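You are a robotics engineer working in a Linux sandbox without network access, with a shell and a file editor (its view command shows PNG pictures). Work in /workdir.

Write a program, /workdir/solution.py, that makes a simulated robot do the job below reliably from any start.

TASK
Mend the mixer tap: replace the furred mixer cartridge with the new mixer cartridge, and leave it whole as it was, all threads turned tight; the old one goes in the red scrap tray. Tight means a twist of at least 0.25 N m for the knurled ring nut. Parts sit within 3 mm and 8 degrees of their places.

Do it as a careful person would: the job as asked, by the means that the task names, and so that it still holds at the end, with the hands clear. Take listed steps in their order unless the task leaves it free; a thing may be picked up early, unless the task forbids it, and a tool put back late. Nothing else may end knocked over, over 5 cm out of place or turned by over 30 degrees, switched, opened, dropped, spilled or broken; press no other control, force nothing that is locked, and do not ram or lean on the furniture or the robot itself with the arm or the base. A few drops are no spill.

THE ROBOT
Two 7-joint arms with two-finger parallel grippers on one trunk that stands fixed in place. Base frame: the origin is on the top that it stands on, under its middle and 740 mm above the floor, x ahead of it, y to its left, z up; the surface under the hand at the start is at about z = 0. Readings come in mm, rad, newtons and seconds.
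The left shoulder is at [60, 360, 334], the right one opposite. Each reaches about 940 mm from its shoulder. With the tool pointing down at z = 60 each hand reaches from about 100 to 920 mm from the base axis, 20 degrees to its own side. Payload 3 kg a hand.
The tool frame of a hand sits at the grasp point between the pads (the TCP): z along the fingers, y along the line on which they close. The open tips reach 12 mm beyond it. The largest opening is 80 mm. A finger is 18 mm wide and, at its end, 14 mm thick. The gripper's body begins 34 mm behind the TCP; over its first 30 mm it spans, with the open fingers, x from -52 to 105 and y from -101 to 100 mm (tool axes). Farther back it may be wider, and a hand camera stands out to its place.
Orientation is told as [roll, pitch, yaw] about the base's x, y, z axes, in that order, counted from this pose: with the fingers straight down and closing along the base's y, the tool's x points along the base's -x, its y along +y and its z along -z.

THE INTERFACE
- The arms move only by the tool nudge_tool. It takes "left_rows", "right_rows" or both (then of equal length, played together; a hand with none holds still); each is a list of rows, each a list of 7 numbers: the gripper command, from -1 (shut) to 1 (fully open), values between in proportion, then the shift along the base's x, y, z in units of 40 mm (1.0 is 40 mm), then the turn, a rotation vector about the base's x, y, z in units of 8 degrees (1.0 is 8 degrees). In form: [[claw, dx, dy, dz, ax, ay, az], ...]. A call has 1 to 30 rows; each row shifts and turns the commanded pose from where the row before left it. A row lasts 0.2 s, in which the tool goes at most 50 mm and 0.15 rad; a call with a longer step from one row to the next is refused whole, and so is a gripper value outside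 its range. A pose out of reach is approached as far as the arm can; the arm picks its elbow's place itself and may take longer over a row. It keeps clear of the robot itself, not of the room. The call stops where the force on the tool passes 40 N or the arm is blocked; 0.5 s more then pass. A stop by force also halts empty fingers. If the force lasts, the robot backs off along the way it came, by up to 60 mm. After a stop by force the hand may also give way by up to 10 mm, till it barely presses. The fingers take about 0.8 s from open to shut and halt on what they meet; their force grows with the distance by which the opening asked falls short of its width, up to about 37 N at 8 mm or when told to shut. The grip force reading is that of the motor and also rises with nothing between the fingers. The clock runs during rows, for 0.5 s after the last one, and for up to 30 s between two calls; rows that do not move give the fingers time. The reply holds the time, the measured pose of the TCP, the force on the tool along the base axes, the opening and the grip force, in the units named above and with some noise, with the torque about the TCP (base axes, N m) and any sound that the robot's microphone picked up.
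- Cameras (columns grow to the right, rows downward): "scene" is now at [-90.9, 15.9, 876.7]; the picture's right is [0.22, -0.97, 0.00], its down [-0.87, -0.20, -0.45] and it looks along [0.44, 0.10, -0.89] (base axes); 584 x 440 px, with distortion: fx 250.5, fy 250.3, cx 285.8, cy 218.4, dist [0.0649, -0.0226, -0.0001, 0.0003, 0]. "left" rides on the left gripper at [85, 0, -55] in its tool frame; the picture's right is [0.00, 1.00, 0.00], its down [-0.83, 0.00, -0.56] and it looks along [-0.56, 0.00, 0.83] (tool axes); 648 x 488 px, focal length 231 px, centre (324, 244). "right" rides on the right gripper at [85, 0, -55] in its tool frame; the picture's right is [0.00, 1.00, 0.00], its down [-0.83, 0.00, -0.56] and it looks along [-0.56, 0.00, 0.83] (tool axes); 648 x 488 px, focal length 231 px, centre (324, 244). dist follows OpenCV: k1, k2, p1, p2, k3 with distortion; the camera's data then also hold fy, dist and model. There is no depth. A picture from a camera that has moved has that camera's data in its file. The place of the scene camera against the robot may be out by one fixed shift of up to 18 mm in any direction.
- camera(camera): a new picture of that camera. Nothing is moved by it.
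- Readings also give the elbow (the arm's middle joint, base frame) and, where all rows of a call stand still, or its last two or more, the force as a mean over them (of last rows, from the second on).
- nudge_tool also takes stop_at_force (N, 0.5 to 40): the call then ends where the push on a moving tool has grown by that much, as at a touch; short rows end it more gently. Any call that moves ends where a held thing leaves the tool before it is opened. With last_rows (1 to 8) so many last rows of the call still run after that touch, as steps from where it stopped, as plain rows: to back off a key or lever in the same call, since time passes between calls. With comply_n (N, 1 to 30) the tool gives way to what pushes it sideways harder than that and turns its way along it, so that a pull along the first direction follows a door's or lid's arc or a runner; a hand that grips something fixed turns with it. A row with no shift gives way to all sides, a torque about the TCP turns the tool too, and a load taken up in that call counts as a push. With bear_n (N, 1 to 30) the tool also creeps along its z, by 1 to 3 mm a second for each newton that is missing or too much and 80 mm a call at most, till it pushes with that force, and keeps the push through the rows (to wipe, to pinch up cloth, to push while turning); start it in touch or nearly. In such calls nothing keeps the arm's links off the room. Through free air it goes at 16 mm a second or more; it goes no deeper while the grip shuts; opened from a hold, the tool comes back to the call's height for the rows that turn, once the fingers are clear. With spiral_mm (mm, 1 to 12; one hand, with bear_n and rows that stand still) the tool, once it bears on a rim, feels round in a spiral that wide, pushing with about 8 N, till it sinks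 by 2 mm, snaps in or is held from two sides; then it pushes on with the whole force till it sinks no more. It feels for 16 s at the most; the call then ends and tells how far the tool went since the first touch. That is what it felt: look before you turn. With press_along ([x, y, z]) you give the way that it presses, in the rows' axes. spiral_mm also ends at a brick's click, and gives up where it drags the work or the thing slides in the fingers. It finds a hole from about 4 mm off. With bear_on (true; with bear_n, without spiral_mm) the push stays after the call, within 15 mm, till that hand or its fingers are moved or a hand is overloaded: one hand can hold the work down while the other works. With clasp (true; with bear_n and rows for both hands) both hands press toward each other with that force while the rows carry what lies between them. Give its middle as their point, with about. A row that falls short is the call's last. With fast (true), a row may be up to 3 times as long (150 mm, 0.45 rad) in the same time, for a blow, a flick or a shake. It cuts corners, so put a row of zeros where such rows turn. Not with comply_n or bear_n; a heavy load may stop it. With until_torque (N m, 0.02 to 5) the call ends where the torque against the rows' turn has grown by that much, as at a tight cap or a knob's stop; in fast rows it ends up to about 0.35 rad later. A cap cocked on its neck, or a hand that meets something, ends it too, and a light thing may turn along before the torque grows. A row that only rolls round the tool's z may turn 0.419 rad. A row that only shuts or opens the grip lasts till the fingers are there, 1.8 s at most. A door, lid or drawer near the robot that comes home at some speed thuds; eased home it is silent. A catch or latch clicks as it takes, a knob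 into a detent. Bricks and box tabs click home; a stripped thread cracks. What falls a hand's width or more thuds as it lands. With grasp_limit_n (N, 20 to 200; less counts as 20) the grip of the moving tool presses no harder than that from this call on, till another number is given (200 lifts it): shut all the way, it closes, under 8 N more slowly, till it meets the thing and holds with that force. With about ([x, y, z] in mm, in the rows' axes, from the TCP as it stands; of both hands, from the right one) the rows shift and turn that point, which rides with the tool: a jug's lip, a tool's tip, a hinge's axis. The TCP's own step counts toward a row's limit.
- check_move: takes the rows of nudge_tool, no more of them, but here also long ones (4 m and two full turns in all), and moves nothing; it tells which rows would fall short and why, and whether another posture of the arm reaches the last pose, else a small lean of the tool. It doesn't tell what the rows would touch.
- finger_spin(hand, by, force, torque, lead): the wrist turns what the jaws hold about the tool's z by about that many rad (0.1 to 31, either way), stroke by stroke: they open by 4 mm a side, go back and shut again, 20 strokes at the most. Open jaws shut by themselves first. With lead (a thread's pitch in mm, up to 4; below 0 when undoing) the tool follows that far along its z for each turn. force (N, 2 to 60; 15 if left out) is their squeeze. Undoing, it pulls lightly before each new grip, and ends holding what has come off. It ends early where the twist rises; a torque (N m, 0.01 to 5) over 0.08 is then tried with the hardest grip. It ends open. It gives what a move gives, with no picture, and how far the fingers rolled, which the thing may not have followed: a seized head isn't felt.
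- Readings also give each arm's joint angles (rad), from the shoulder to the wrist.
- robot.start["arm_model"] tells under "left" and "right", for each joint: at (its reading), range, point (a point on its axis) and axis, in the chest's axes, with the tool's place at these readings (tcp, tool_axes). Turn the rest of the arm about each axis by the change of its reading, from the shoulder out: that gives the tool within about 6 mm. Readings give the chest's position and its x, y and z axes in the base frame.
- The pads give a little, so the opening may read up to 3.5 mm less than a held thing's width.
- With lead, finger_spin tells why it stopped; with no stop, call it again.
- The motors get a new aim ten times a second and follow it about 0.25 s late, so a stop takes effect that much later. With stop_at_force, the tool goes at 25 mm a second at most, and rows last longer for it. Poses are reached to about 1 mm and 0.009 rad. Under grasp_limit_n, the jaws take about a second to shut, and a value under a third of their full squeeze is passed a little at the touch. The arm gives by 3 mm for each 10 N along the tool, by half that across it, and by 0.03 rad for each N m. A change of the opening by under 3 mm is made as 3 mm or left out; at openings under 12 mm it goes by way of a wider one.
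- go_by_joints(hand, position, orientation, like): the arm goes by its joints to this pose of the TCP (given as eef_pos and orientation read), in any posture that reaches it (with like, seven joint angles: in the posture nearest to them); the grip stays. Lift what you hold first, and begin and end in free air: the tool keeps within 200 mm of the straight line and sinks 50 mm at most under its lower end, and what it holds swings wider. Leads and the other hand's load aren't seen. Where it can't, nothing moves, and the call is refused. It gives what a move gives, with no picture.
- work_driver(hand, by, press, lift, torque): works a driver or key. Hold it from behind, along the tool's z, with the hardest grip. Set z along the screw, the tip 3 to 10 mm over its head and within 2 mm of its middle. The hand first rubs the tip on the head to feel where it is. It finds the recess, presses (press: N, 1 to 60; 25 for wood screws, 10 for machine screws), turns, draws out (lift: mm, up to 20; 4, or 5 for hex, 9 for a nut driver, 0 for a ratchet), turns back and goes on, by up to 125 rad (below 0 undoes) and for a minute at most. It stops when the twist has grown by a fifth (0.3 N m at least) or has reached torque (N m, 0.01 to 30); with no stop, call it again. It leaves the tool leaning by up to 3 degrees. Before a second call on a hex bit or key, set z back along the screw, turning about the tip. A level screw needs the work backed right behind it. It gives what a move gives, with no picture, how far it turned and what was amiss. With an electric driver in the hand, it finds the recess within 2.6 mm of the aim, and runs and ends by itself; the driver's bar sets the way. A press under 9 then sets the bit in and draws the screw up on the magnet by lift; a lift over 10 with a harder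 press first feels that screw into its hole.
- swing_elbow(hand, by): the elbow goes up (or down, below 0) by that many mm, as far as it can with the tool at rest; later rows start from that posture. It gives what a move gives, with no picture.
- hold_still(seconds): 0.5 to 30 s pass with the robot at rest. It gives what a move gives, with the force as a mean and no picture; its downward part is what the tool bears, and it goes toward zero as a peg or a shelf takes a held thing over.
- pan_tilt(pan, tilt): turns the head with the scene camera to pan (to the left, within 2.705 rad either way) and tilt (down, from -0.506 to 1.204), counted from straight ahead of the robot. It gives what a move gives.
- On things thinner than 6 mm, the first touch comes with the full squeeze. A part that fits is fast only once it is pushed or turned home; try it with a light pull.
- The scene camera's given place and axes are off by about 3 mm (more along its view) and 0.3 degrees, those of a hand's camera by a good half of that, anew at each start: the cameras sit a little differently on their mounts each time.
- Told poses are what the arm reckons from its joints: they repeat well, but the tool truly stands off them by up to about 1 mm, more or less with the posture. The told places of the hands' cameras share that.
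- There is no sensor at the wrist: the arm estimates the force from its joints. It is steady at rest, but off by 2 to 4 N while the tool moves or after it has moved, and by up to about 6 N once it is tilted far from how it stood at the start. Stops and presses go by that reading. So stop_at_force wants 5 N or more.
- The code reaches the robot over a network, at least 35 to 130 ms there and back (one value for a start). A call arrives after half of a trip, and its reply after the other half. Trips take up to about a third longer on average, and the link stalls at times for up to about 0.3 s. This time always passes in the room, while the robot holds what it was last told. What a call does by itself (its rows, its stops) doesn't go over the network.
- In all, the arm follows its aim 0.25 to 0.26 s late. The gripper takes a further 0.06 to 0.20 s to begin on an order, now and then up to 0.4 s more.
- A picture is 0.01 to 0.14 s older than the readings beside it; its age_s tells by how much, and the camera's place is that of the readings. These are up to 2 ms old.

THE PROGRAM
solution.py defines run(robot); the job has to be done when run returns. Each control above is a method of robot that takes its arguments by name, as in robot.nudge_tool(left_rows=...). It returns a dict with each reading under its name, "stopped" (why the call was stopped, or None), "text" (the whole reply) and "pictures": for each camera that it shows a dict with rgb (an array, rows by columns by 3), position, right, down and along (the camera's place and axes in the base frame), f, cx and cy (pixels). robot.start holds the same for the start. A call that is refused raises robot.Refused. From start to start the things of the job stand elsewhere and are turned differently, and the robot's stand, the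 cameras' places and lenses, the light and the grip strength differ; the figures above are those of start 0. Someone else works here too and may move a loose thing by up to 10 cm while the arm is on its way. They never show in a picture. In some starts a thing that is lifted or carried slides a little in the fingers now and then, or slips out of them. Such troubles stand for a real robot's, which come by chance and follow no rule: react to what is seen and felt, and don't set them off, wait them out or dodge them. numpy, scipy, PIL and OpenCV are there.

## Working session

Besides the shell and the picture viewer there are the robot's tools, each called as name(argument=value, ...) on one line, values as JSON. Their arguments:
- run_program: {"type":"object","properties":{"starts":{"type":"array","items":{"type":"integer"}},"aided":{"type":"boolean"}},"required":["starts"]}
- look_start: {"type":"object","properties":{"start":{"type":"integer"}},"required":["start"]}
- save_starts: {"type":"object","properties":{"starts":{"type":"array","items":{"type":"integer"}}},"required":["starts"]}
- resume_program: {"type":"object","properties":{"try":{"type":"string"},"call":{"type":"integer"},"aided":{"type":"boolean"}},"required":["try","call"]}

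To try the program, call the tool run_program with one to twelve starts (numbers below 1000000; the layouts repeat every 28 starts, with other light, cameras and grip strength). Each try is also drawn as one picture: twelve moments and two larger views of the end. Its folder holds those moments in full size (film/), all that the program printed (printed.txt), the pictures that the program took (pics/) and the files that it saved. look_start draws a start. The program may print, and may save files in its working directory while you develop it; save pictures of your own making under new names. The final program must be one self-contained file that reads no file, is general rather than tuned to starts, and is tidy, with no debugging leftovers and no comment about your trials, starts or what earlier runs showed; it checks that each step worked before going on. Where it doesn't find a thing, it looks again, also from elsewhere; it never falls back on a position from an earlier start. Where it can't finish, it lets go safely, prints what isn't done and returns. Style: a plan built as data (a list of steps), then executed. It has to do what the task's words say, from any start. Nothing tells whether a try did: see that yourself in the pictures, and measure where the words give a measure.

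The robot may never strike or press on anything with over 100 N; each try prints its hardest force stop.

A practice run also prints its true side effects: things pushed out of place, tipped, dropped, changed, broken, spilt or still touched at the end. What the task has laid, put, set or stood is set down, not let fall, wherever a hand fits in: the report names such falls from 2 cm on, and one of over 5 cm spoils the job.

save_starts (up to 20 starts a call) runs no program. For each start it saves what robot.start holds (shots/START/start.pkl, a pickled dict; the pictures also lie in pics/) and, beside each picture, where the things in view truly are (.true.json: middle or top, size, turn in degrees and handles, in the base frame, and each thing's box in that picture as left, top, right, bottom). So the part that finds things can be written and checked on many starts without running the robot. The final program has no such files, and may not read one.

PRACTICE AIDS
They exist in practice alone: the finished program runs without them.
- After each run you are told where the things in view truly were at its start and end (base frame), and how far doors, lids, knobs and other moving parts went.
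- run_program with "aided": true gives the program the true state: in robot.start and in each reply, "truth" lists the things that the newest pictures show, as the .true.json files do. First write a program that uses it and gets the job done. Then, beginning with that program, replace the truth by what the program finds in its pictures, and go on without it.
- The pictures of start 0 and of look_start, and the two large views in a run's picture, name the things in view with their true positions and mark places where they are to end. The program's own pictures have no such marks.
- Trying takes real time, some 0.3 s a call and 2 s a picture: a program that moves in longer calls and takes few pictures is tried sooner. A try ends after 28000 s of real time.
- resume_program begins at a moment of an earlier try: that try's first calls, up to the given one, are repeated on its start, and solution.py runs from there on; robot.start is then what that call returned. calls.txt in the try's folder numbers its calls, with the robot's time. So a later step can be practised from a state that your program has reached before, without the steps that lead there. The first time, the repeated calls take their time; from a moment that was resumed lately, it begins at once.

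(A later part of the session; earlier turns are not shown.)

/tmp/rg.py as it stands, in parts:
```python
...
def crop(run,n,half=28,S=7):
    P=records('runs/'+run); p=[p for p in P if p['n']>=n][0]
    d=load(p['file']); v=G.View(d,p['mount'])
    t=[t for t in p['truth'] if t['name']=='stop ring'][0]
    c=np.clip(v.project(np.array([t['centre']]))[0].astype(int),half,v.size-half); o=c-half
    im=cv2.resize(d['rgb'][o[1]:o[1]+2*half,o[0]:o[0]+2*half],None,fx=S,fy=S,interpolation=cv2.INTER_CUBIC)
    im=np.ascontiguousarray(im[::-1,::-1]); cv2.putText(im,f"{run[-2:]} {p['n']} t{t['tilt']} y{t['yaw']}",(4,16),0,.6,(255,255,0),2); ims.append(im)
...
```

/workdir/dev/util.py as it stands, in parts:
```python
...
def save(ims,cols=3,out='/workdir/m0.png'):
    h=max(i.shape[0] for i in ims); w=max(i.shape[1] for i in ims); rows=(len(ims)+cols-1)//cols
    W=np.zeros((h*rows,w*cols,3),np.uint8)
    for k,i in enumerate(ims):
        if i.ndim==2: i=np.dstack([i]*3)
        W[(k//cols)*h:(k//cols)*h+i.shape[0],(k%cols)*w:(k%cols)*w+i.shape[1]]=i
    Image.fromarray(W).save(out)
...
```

run_program(starts=[1038,1039,1040,1041,1042,1043,1044,1045,1046,1047])

```text
start 1038: the program ran to its end; ended at 1061 s after 600 calls; force stops 0; side effects: none; picture: runs/055_start1038/film.png
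truly, at the start (base frame, mm): mixer tap middle [107.0, 174.0, 53.0], turned -79.0 degrees; new mixer cartridge middle [217.0, 409.0, 44.0], turned -92.0 degrees; tap lever middle [107.0, 174.0, 150.0], turned -79.0 degrees; chrome shroud middle [134.0, 179.0, 109.0], turned -79.0 degrees; red scrap tray top [300.0, -32.0, 4.0], turned -107.0 degrees; leaflet middle [462.0, 284.0, 133.0], turned -96.0 degrees; grey spares tray middle [219.0, 409.0, 6.0], turned -92.0 degrees; red scrap tray middle [300.0, -32.0, 15.0], turned -107.0 degrees
truly, at the end (base frame, mm): mixer tap middle [108.0, 173.0, 53.0], turned -79.0 degrees; new mixer cartridge middle [133.0, 178.0, 114.0], turned -78.0 degrees; stop ring middle [135.0, 178.0, 132.0], turned -79.0 degrees; tap lever middle [107.0, 172.0, 150.0], turned -78.0 degrees; chrome shroud middle [135.0, 178.0, 109.0], turned -75.0 degrees; furred mixer cartridge middle [301.0, -35.0, 44.0], turned 72.0 degrees; red scrap tray top [300.0, -32.0, 4.0], turned -107.0 degrees
Trying to take the stop ring off: the ring has left the fingers.
Trying to put the furred cartridge in the scrap tray: the old cartridge has left the fingers.
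The tap is mended.

start 1039: the program ran to its end; ended at 926 s after 567 calls; force stops 0; side effects: none; picture: runs/055_start1039/film.png
truly, at the start (base frame, mm): mixer tap middle [83.0, 189.0, 53.0], turned -81.0 degrees; new mixer cartridge middle [251.0, 359.0, 44.0], turned -97.0 degrees; tap lever middle [83.0, 189.0, 150.0], turned -81.0 degrees; chrome shroud middle [110.0, 193.0, 109.0], turned -81.0 degrees; red scrap tray top [219.0, -38.0, 4.0], turned -102.0 degrees; leaflet middle [483.0, 152.0, 133.0], turned -77.0 degrees; grey spares tray middle [253.0, 359.0, 6.0], turned -97.0 degrees
truly, at the end (base frame, mm): mixer tap middle [83.0, 189.0, 53.0], turned -81.0 degrees; tap lever middle [83.0, 190.0, 150.0], turned -83.0 degrees; chrome shroud middle [111.0, 193.0, 109.0], turned -81.0 degrees; furred mixer cartridge middle [218.0, -38.0, 44.0], turned -103.0 degrees; red scrap tray top [219.0, -38.0, 4.0], turned -102.0 degrees
Trying to put the lever on: the lever has left the fingers.
The tap is mended.

start 1040: the program ran to its end; ended at 1042 s after 607 calls; force stops 0; side effects: none; picture: runs/055_start1040/film.png
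truly, at the start (base frame, mm): mixer tap middle [136.0, -93.0, 53.0], turned 42.0 degrees; new mixer cartridge middle [-119.0, -174.0, 44.0], turned 48.0 degrees; tap lever middle [136.0, -93.0, 150.0], turned 42.0 degrees; chrome shroud middle [117.0, -73.0, 109.0], turned 42.0 degrees; red scrap tray top [232.0, 88.0, 4.0], turned 20.0 degrees; red scrap tray middle [232.0, 88.0, 15.0], turned 20.0 degrees
truly, at the end (base frame, mm): mixer tap middle [136.0, -93.0, 53.0], turned 42.0 degrees; tap lever middle [136.0, -93.0, 150.0], turned 42.0 degrees; chrome shroud middle [117.0, -72.0, 109.0], turned 42.0 degrees; furred mixer cartridge middle [233.0, 88.0, 44.0], turned 156.0 degrees; red scrap tray top [232.0, 88.0, 4.0], turned 20.0 degrees
The tap is mended.

start 1041: the program ran to its end; ended at 901 s after 534 calls; force stops 0; side effects: none; picture: runs/055_start1041/film.png
truly, at the start (base frame, mm): mixer tap middle [106.0, 169.0, 53.0], turned -80.0 degrees; new mixer cartridge middle [216.0, 414.0, 44.0], turned -91.0 degrees; tap lever middle [105.0, 169.0, 150.0], turned -80.0 degrees; chrome shroud middle [133.0, 174.0, 109.0], turned -80.0 degrees; red scrap tray top [213.0, -27.0, 4.0], turned -91.0 degrees; leaflet middle [460.0, 148.0, 133.0], turned -77.0 degrees; grey spares tray middle [218.0, 414.0, 6.0], turned -91.0 degrees
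truly, at the end (base frame, mm): mixer tap middle [106.0, 169.0, 53.0], turned -80.0 degrees; new mixer cartridge middle [131.0, 174.0, 114.0], turned -76.0 degrees; tap lever middle [105.0, 169.0, 150.0], turned -79.0 degrees; chrome shroud middle [133.0, 174.0, 109.0], turned -79.0 degrees; furred mixer cartridge middle [213.0, -24.0, 44.0], turned -136.0 degrees; red scrap tray top [213.0, -26.0, 4.0], turned -91.0 degrees
Trying to put the shroud on: the shroud is not to be seen.
The tap is mended.

start 1042: the program ran to its end; ended at 868 s after 528 calls; force stops 1, the hardest at 40 N; side effects: none; picture: runs/055_start1042/film.png
truly, at the start (base frame, mm): mixer tap middle [118.0, 190.0, 53.0], turned -90.0 degrees; new mixer cartridge middle [219.0, 414.0, 44.0], turned -84.0 degrees; tap lever middle [118.0, 190.0, 150.0], turned -90.0 degrees; chrome shroud middle [146.0, 190.0, 109.0], turned -90.0 degrees; red scrap tray top [232.0, -12.0, 4.0], turned -87.0 degrees; leaflet middle [470.0, 129.0, 133.0], turned -74.0 degrees; grey spares tray middle [221.0, 414.0, 6.0], turned -84.0 degrees
truly, at the end (base frame, mm): mixer tap middle [118.0, 190.0, 53.0], turned -90.0 degrees; new mixer cartridge middle [144.0, 190.0, 114.0], turned -88.0 degrees; tap lever middle [118.0, 189.0, 150.0], turned -88.0 degrees; chrome shroud middle [146.0, 190.0, 109.0], turned -90.0 degrees; furred mixer cartridge middle [231.0, -13.0, 44.0], turned -87.0 degrees; red scrap tray top [232.0, -12.0, 4.0], turned -87.0 degrees
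The tap is mended.

start 1043: the program ran to its end; ended at 921 s after 623 calls; force stops 0; side effects: none; picture: runs/055_start1043/film.png
truly, at the start (base frame, mm): mixer tap middle [120.0, 180.0, 53.0], turned -88.0 degrees; new mixer cartridge middle [256.0, 405.0, 44.0], turned -79.0 degrees; tap lever middle [119.0, 180.0, 150.0], turned -88.0 degrees; chrome shroud middle [147.0, 181.0, 109.0], turned -88.0 degrees; red scrap tray top [202.0, -50.0, 4.0], turned -61.0 degrees; grey spares tray middle [258.0, 405.0, 6.0], turned -79.0 degrees; leaflet middle [477.0, 200.0, 133.0], turned -96.0 degrees
truly, at the end (base frame, mm): mixer tap middle [120.0, 180.0, 53.0], turned -88.0 degrees; new mixer cartridge middle [145.0, 181.0, 114.0], turned -86.0 degrees; tap lever middle [119.0, 180.0, 150.0], turned -87.0 degrees; chrome shroud middle [147.0, 181.0, 109.0], turned -88.0 degrees; furred mixer cartridge middle [200.0, -50.0, 44.0], turned -61.0 degrees; red scrap tray top [202.0, -49.0, 4.0], turned -61.0 degrees
The tap is mended.

start 1044: the program ran to its end; ended at 920 s after 545 calls; force stops 1, the hardest at 40 N; side effects: none; picture: runs/055_start1044/film.png
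truly, at the start (base frame, mm): mixer tap middle [164.0, 140.0, 53.0], turned -76.0 degrees; new mixer cartridge middle [248.0, 403.0, 44.0], turned -67.0 degrees; tap lever middle [163.0, 140.0, 150.0], turned -76.0 degrees; chrome shroud middle [191.0, 147.0, 109.0], turned -76.0 degrees; red scrap tray top [197.0, -37.0, 4.0], turned -89.0 degrees; leaflet middle [467.0, 87.0, 133.0], turned -80.0 degrees; grey spares tray middle [249.0, 403.0, 6.0], turned -67.0 degrees
truly, at the end (base frame, mm): mixer tap middle [165.0, 140.0, 53.0], turned -77.0 degrees; new mixer cartridge middle [190.0, 145.0, 114.0], turned -80.0 degrees; tap lever middle [164.0, 140.0, 150.0], turned -79.0 degrees; chrome shroud middle [192.0, 146.0, 109.0], turned -77.0 degrees; furred mixer cartridge middle [196.0, -36.0, 44.0], turned -134.0 degrees; red scrap tray top [197.0, -37.0, 4.0], turned -89.0 degrees
The tap is mended.

start 1045: the program ran to its end; ended at 986 s after 590 calls; force stops 0; side effects: none; picture: runs/055_start1045/film.png
truly, at the start (base frame, mm): mixer tap middle [202.0, 72.0, 53.0], turned -109.0 degrees; new mixer cartridge middle [259.0, 290.0, 44.0], turned -79.0 degrees; tap lever middle [201.0, 72.0, 150.0], turned -109.0 degrees; chrome shroud middle [228.0, 63.0, 109.0], turned -109.0 degrees; red scrap tray top [268.0, -137.0, 4.0], turned -94.0 degrees; leaflet middle [467.0, 129.0, 133.0], turned -93.0 degrees; grey spares tray middle [261.0, 291.0, 6.0], turned -79.0 degrees
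truly, at the end (base frame, mm): mixer tap middle [202.0, 72.0, 53.0], turned -109.0 degrees; tap lever middle [201.0, 72.0, 150.0], turned -109.0 degrees; chrome shroud middle [228.0, 63.0, 109.0], turned -109.0 degrees; furred mixer cartridge middle [270.0, -136.0, 44.0], turned 131.0 degrees; red scrap tray top [268.0, -137.0, 4.0], turned -94.0 degrees
Trying to put the ring nut on: the nut is not to be seen.
The tap is mended.

start 1046: the program ran to its end; ended at 839 s after 522 calls; force stops 0; side effects: none; picture: runs/055_start1046/film.png
truly, at the start (base frame, mm): mixer tap middle [200.0, 176.0, 53.0], turned -70.0 degrees; new mixer cartridge middle [248.0, 378.0, 44.0], turned -66.0 degrees; tap lever middle [199.0, 176.0, 150.0], turned -70.0 degrees; chrome shroud middle [226.0, 186.0, 109.0], turned -70.0 degrees; red scrap tray top [198.0, -59.0, 4.0], turned -128.0 degrees; leaflet middle [488.0, 221.0, 133.0], turned -90.0 degrees; grey spares tray middle [249.0, 379.0, 6.0], turned -66.0 degrees
truly, at the end (base frame, mm): mixer tap middle [200.0, 177.0, 53.0], turned -70.0 degrees; tap lever middle [199.0, 177.0, 150.0], turned -70.0 degrees; chrome shroud middle [226.0, 186.0, 109.0], turned -70.0 degrees; furred mixer cartridge middle [198.0, -58.0, 44.0], turned -38.0 degrees; red scrap tray top [198.0, -59.0, 4.0], turned -128.0 degrees
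Trying to put the ring nut on: the nut is not to be seen.
The tap is mended.

start 1047: the program ran to its end; ended at 992 s after 561 calls; force stops 0; side effects: none; picture: runs/055_start1047/film.png
truly, at the start (base frame, mm): mixer tap middle [188.0, -117.0, 53.0], turned 26.0 degrees; new mixer cartridge middle [-111.0, -175.0, 44.0], turned 45.0 degrees; tap lever middle [189.0, -118.0, 150.0], turned 26.0 degrees; chrome shroud middle [176.0, -93.0, 109.0], turned 26.0 degrees; red scrap tray top [233.0, 126.0, 4.0], turned 57.0 degrees; red scrap tray middle [233.0, 126.0, 15.0], turned 57.0 degrees
truly, at the end (base frame, mm): mixer tap middle [188.0, -117.0, 53.0], turned 26.0 degrees; tap lever middle [189.0, -117.0, 150.0], turned 26.0 degrees; chrome shroud middle [176.0, -92.0, 109.0], turned 29.0 degrees; furred mixer cartridge middle [235.0, 125.0, 44.0], turned 13.0 degrees; red scrap tray top [233.0, 126.0, 4.0], turned 57.0 degrees
The tap is mended.
```

```bash
cd /workdir; ls -la solution.py; wc -l solution.py; python3 -m py_compile solution.py && echo ok; ls runs | tail -12; for d in runs/055_*; do echo "== $d"; tail -n 12 $d/printed.txt; done
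```

```text
-rw-r--r-- 1 agent agent 103657 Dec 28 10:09 solution.py
2123 solution.py
ok
053_start1037
054_start1034
055_start1038
055_start1039
055_start1040
055_start1041
055_start1042
055_start1043
055_start1044
055_start1045
055_start1046
055_start1047
== runs/055_start1038
Trying to take the stop ring off: the ring has left the fingers.
Trying to put the furred cartridge in the scrap tray: the old cartridge has left the fingers.
The tap is mended.
== runs/055_start1039
Trying to put the lever on: the lever has left the fingers.
The tap is mended.
== runs/055_start1040
The tap is mended.
== runs/055_start1041
Trying to put the shroud on: the shroud is not to be seen.
The tap is mended.
== runs/055_start1042
The tap is mended.
== runs/055_start1043
The tap is mended.
== runs/055_start1044
The tap is mended.
== runs/055_start1045
Trying to put the ring nut on: the nut is not to be seen.
The tap is mended.
== runs/055_start1046
Trying to put the ring nut on: the nut is not to be seen.
The tap is mended.
== runs/055_start1047
The tap is mended.
```

View /workdir/runs/055_start1038/film.png

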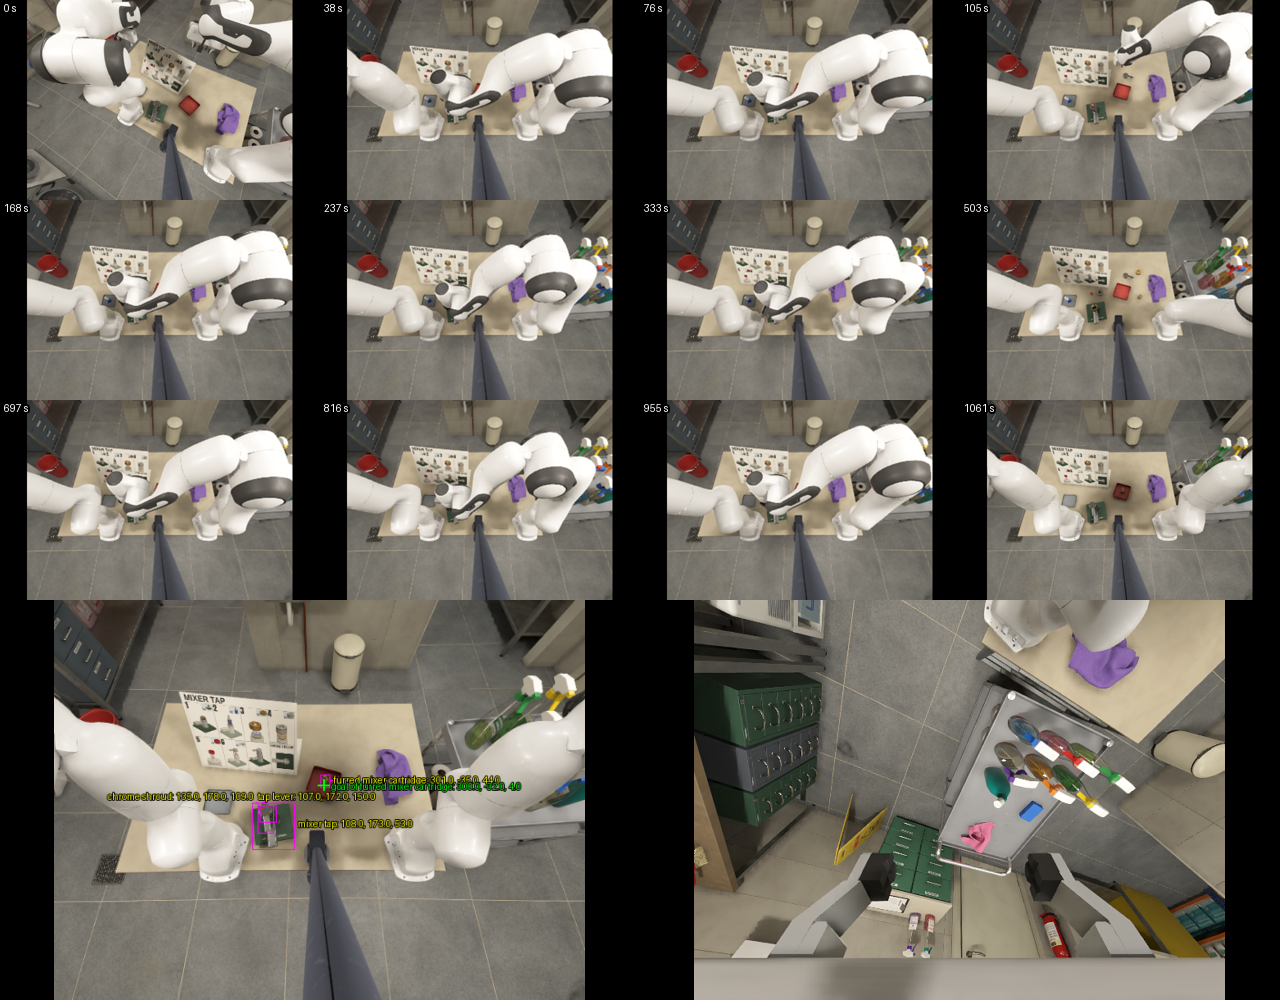

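```bash
cd /workdir; ls runs/055_start1039 runs/055_start1039/film; python3 - <<'E'
from PIL import Image, ImageDraw
ims=[]
for s in range(1039,1048):
    im=Image.open(f'runs/055_start{s}/film.png').convert('RGB')
    c=im.crop((54,660,585,930)).resize((664,338),Image.LANCZOS)
    ImageDraw.Draw(c).text((4,4),str(s),fill=(255,0,0))
    ims.append(c)
M=Image.new('RGB',(664*3,338*3))
for i,c in enumerate(ims): M.paste(c,((i%3)*664,(i//3)*338))
M.save('/tmp/ends055.png')
E
```

```text
runs/055_start1039:
calls.txt
film
film.png
pics
printed.txt
solution.py

runs/055_start1039/film:
00_0s.png
01_40s.png
02_76s.png
03_102s.png
04_153s.png
05_222s.png
06_310s.png
07_436s.png
08_603s.png
09_710s.png
10_834s.png
11_926s.png
```

View /tmp/ends055.png

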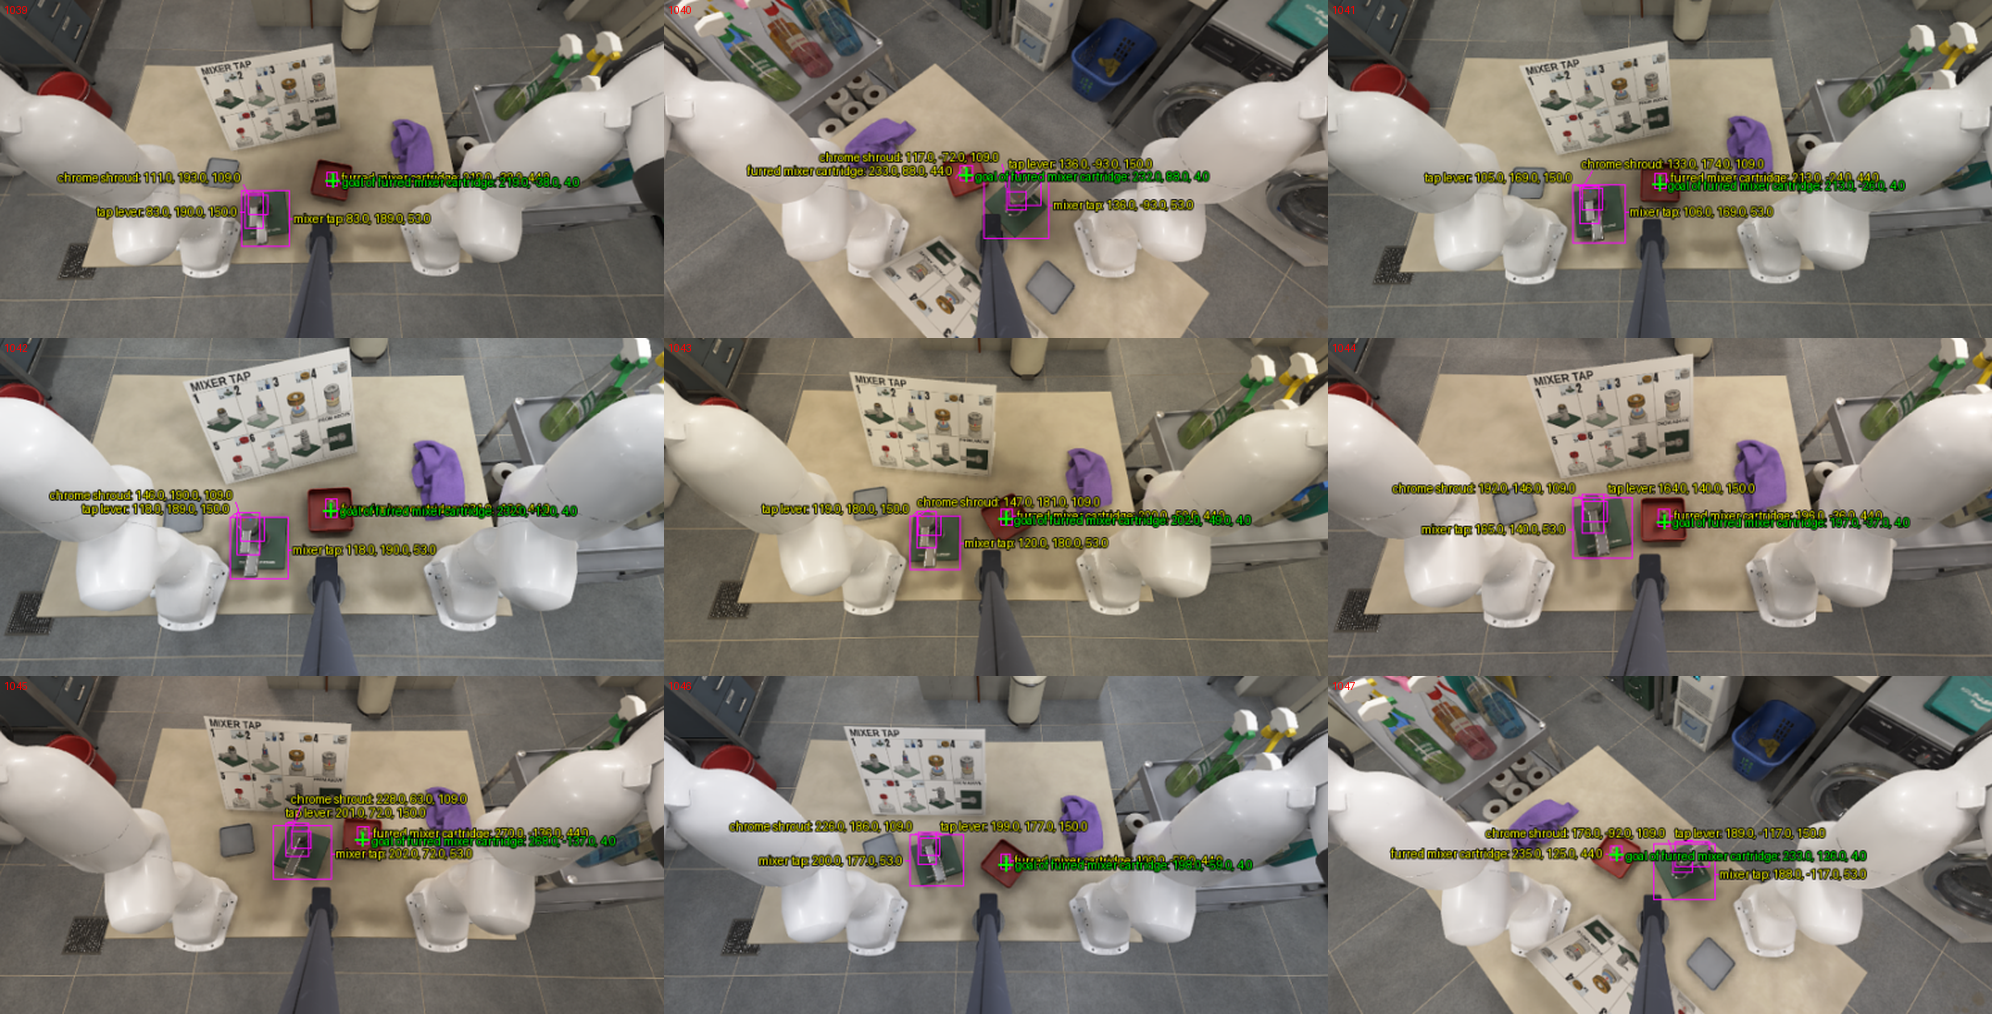

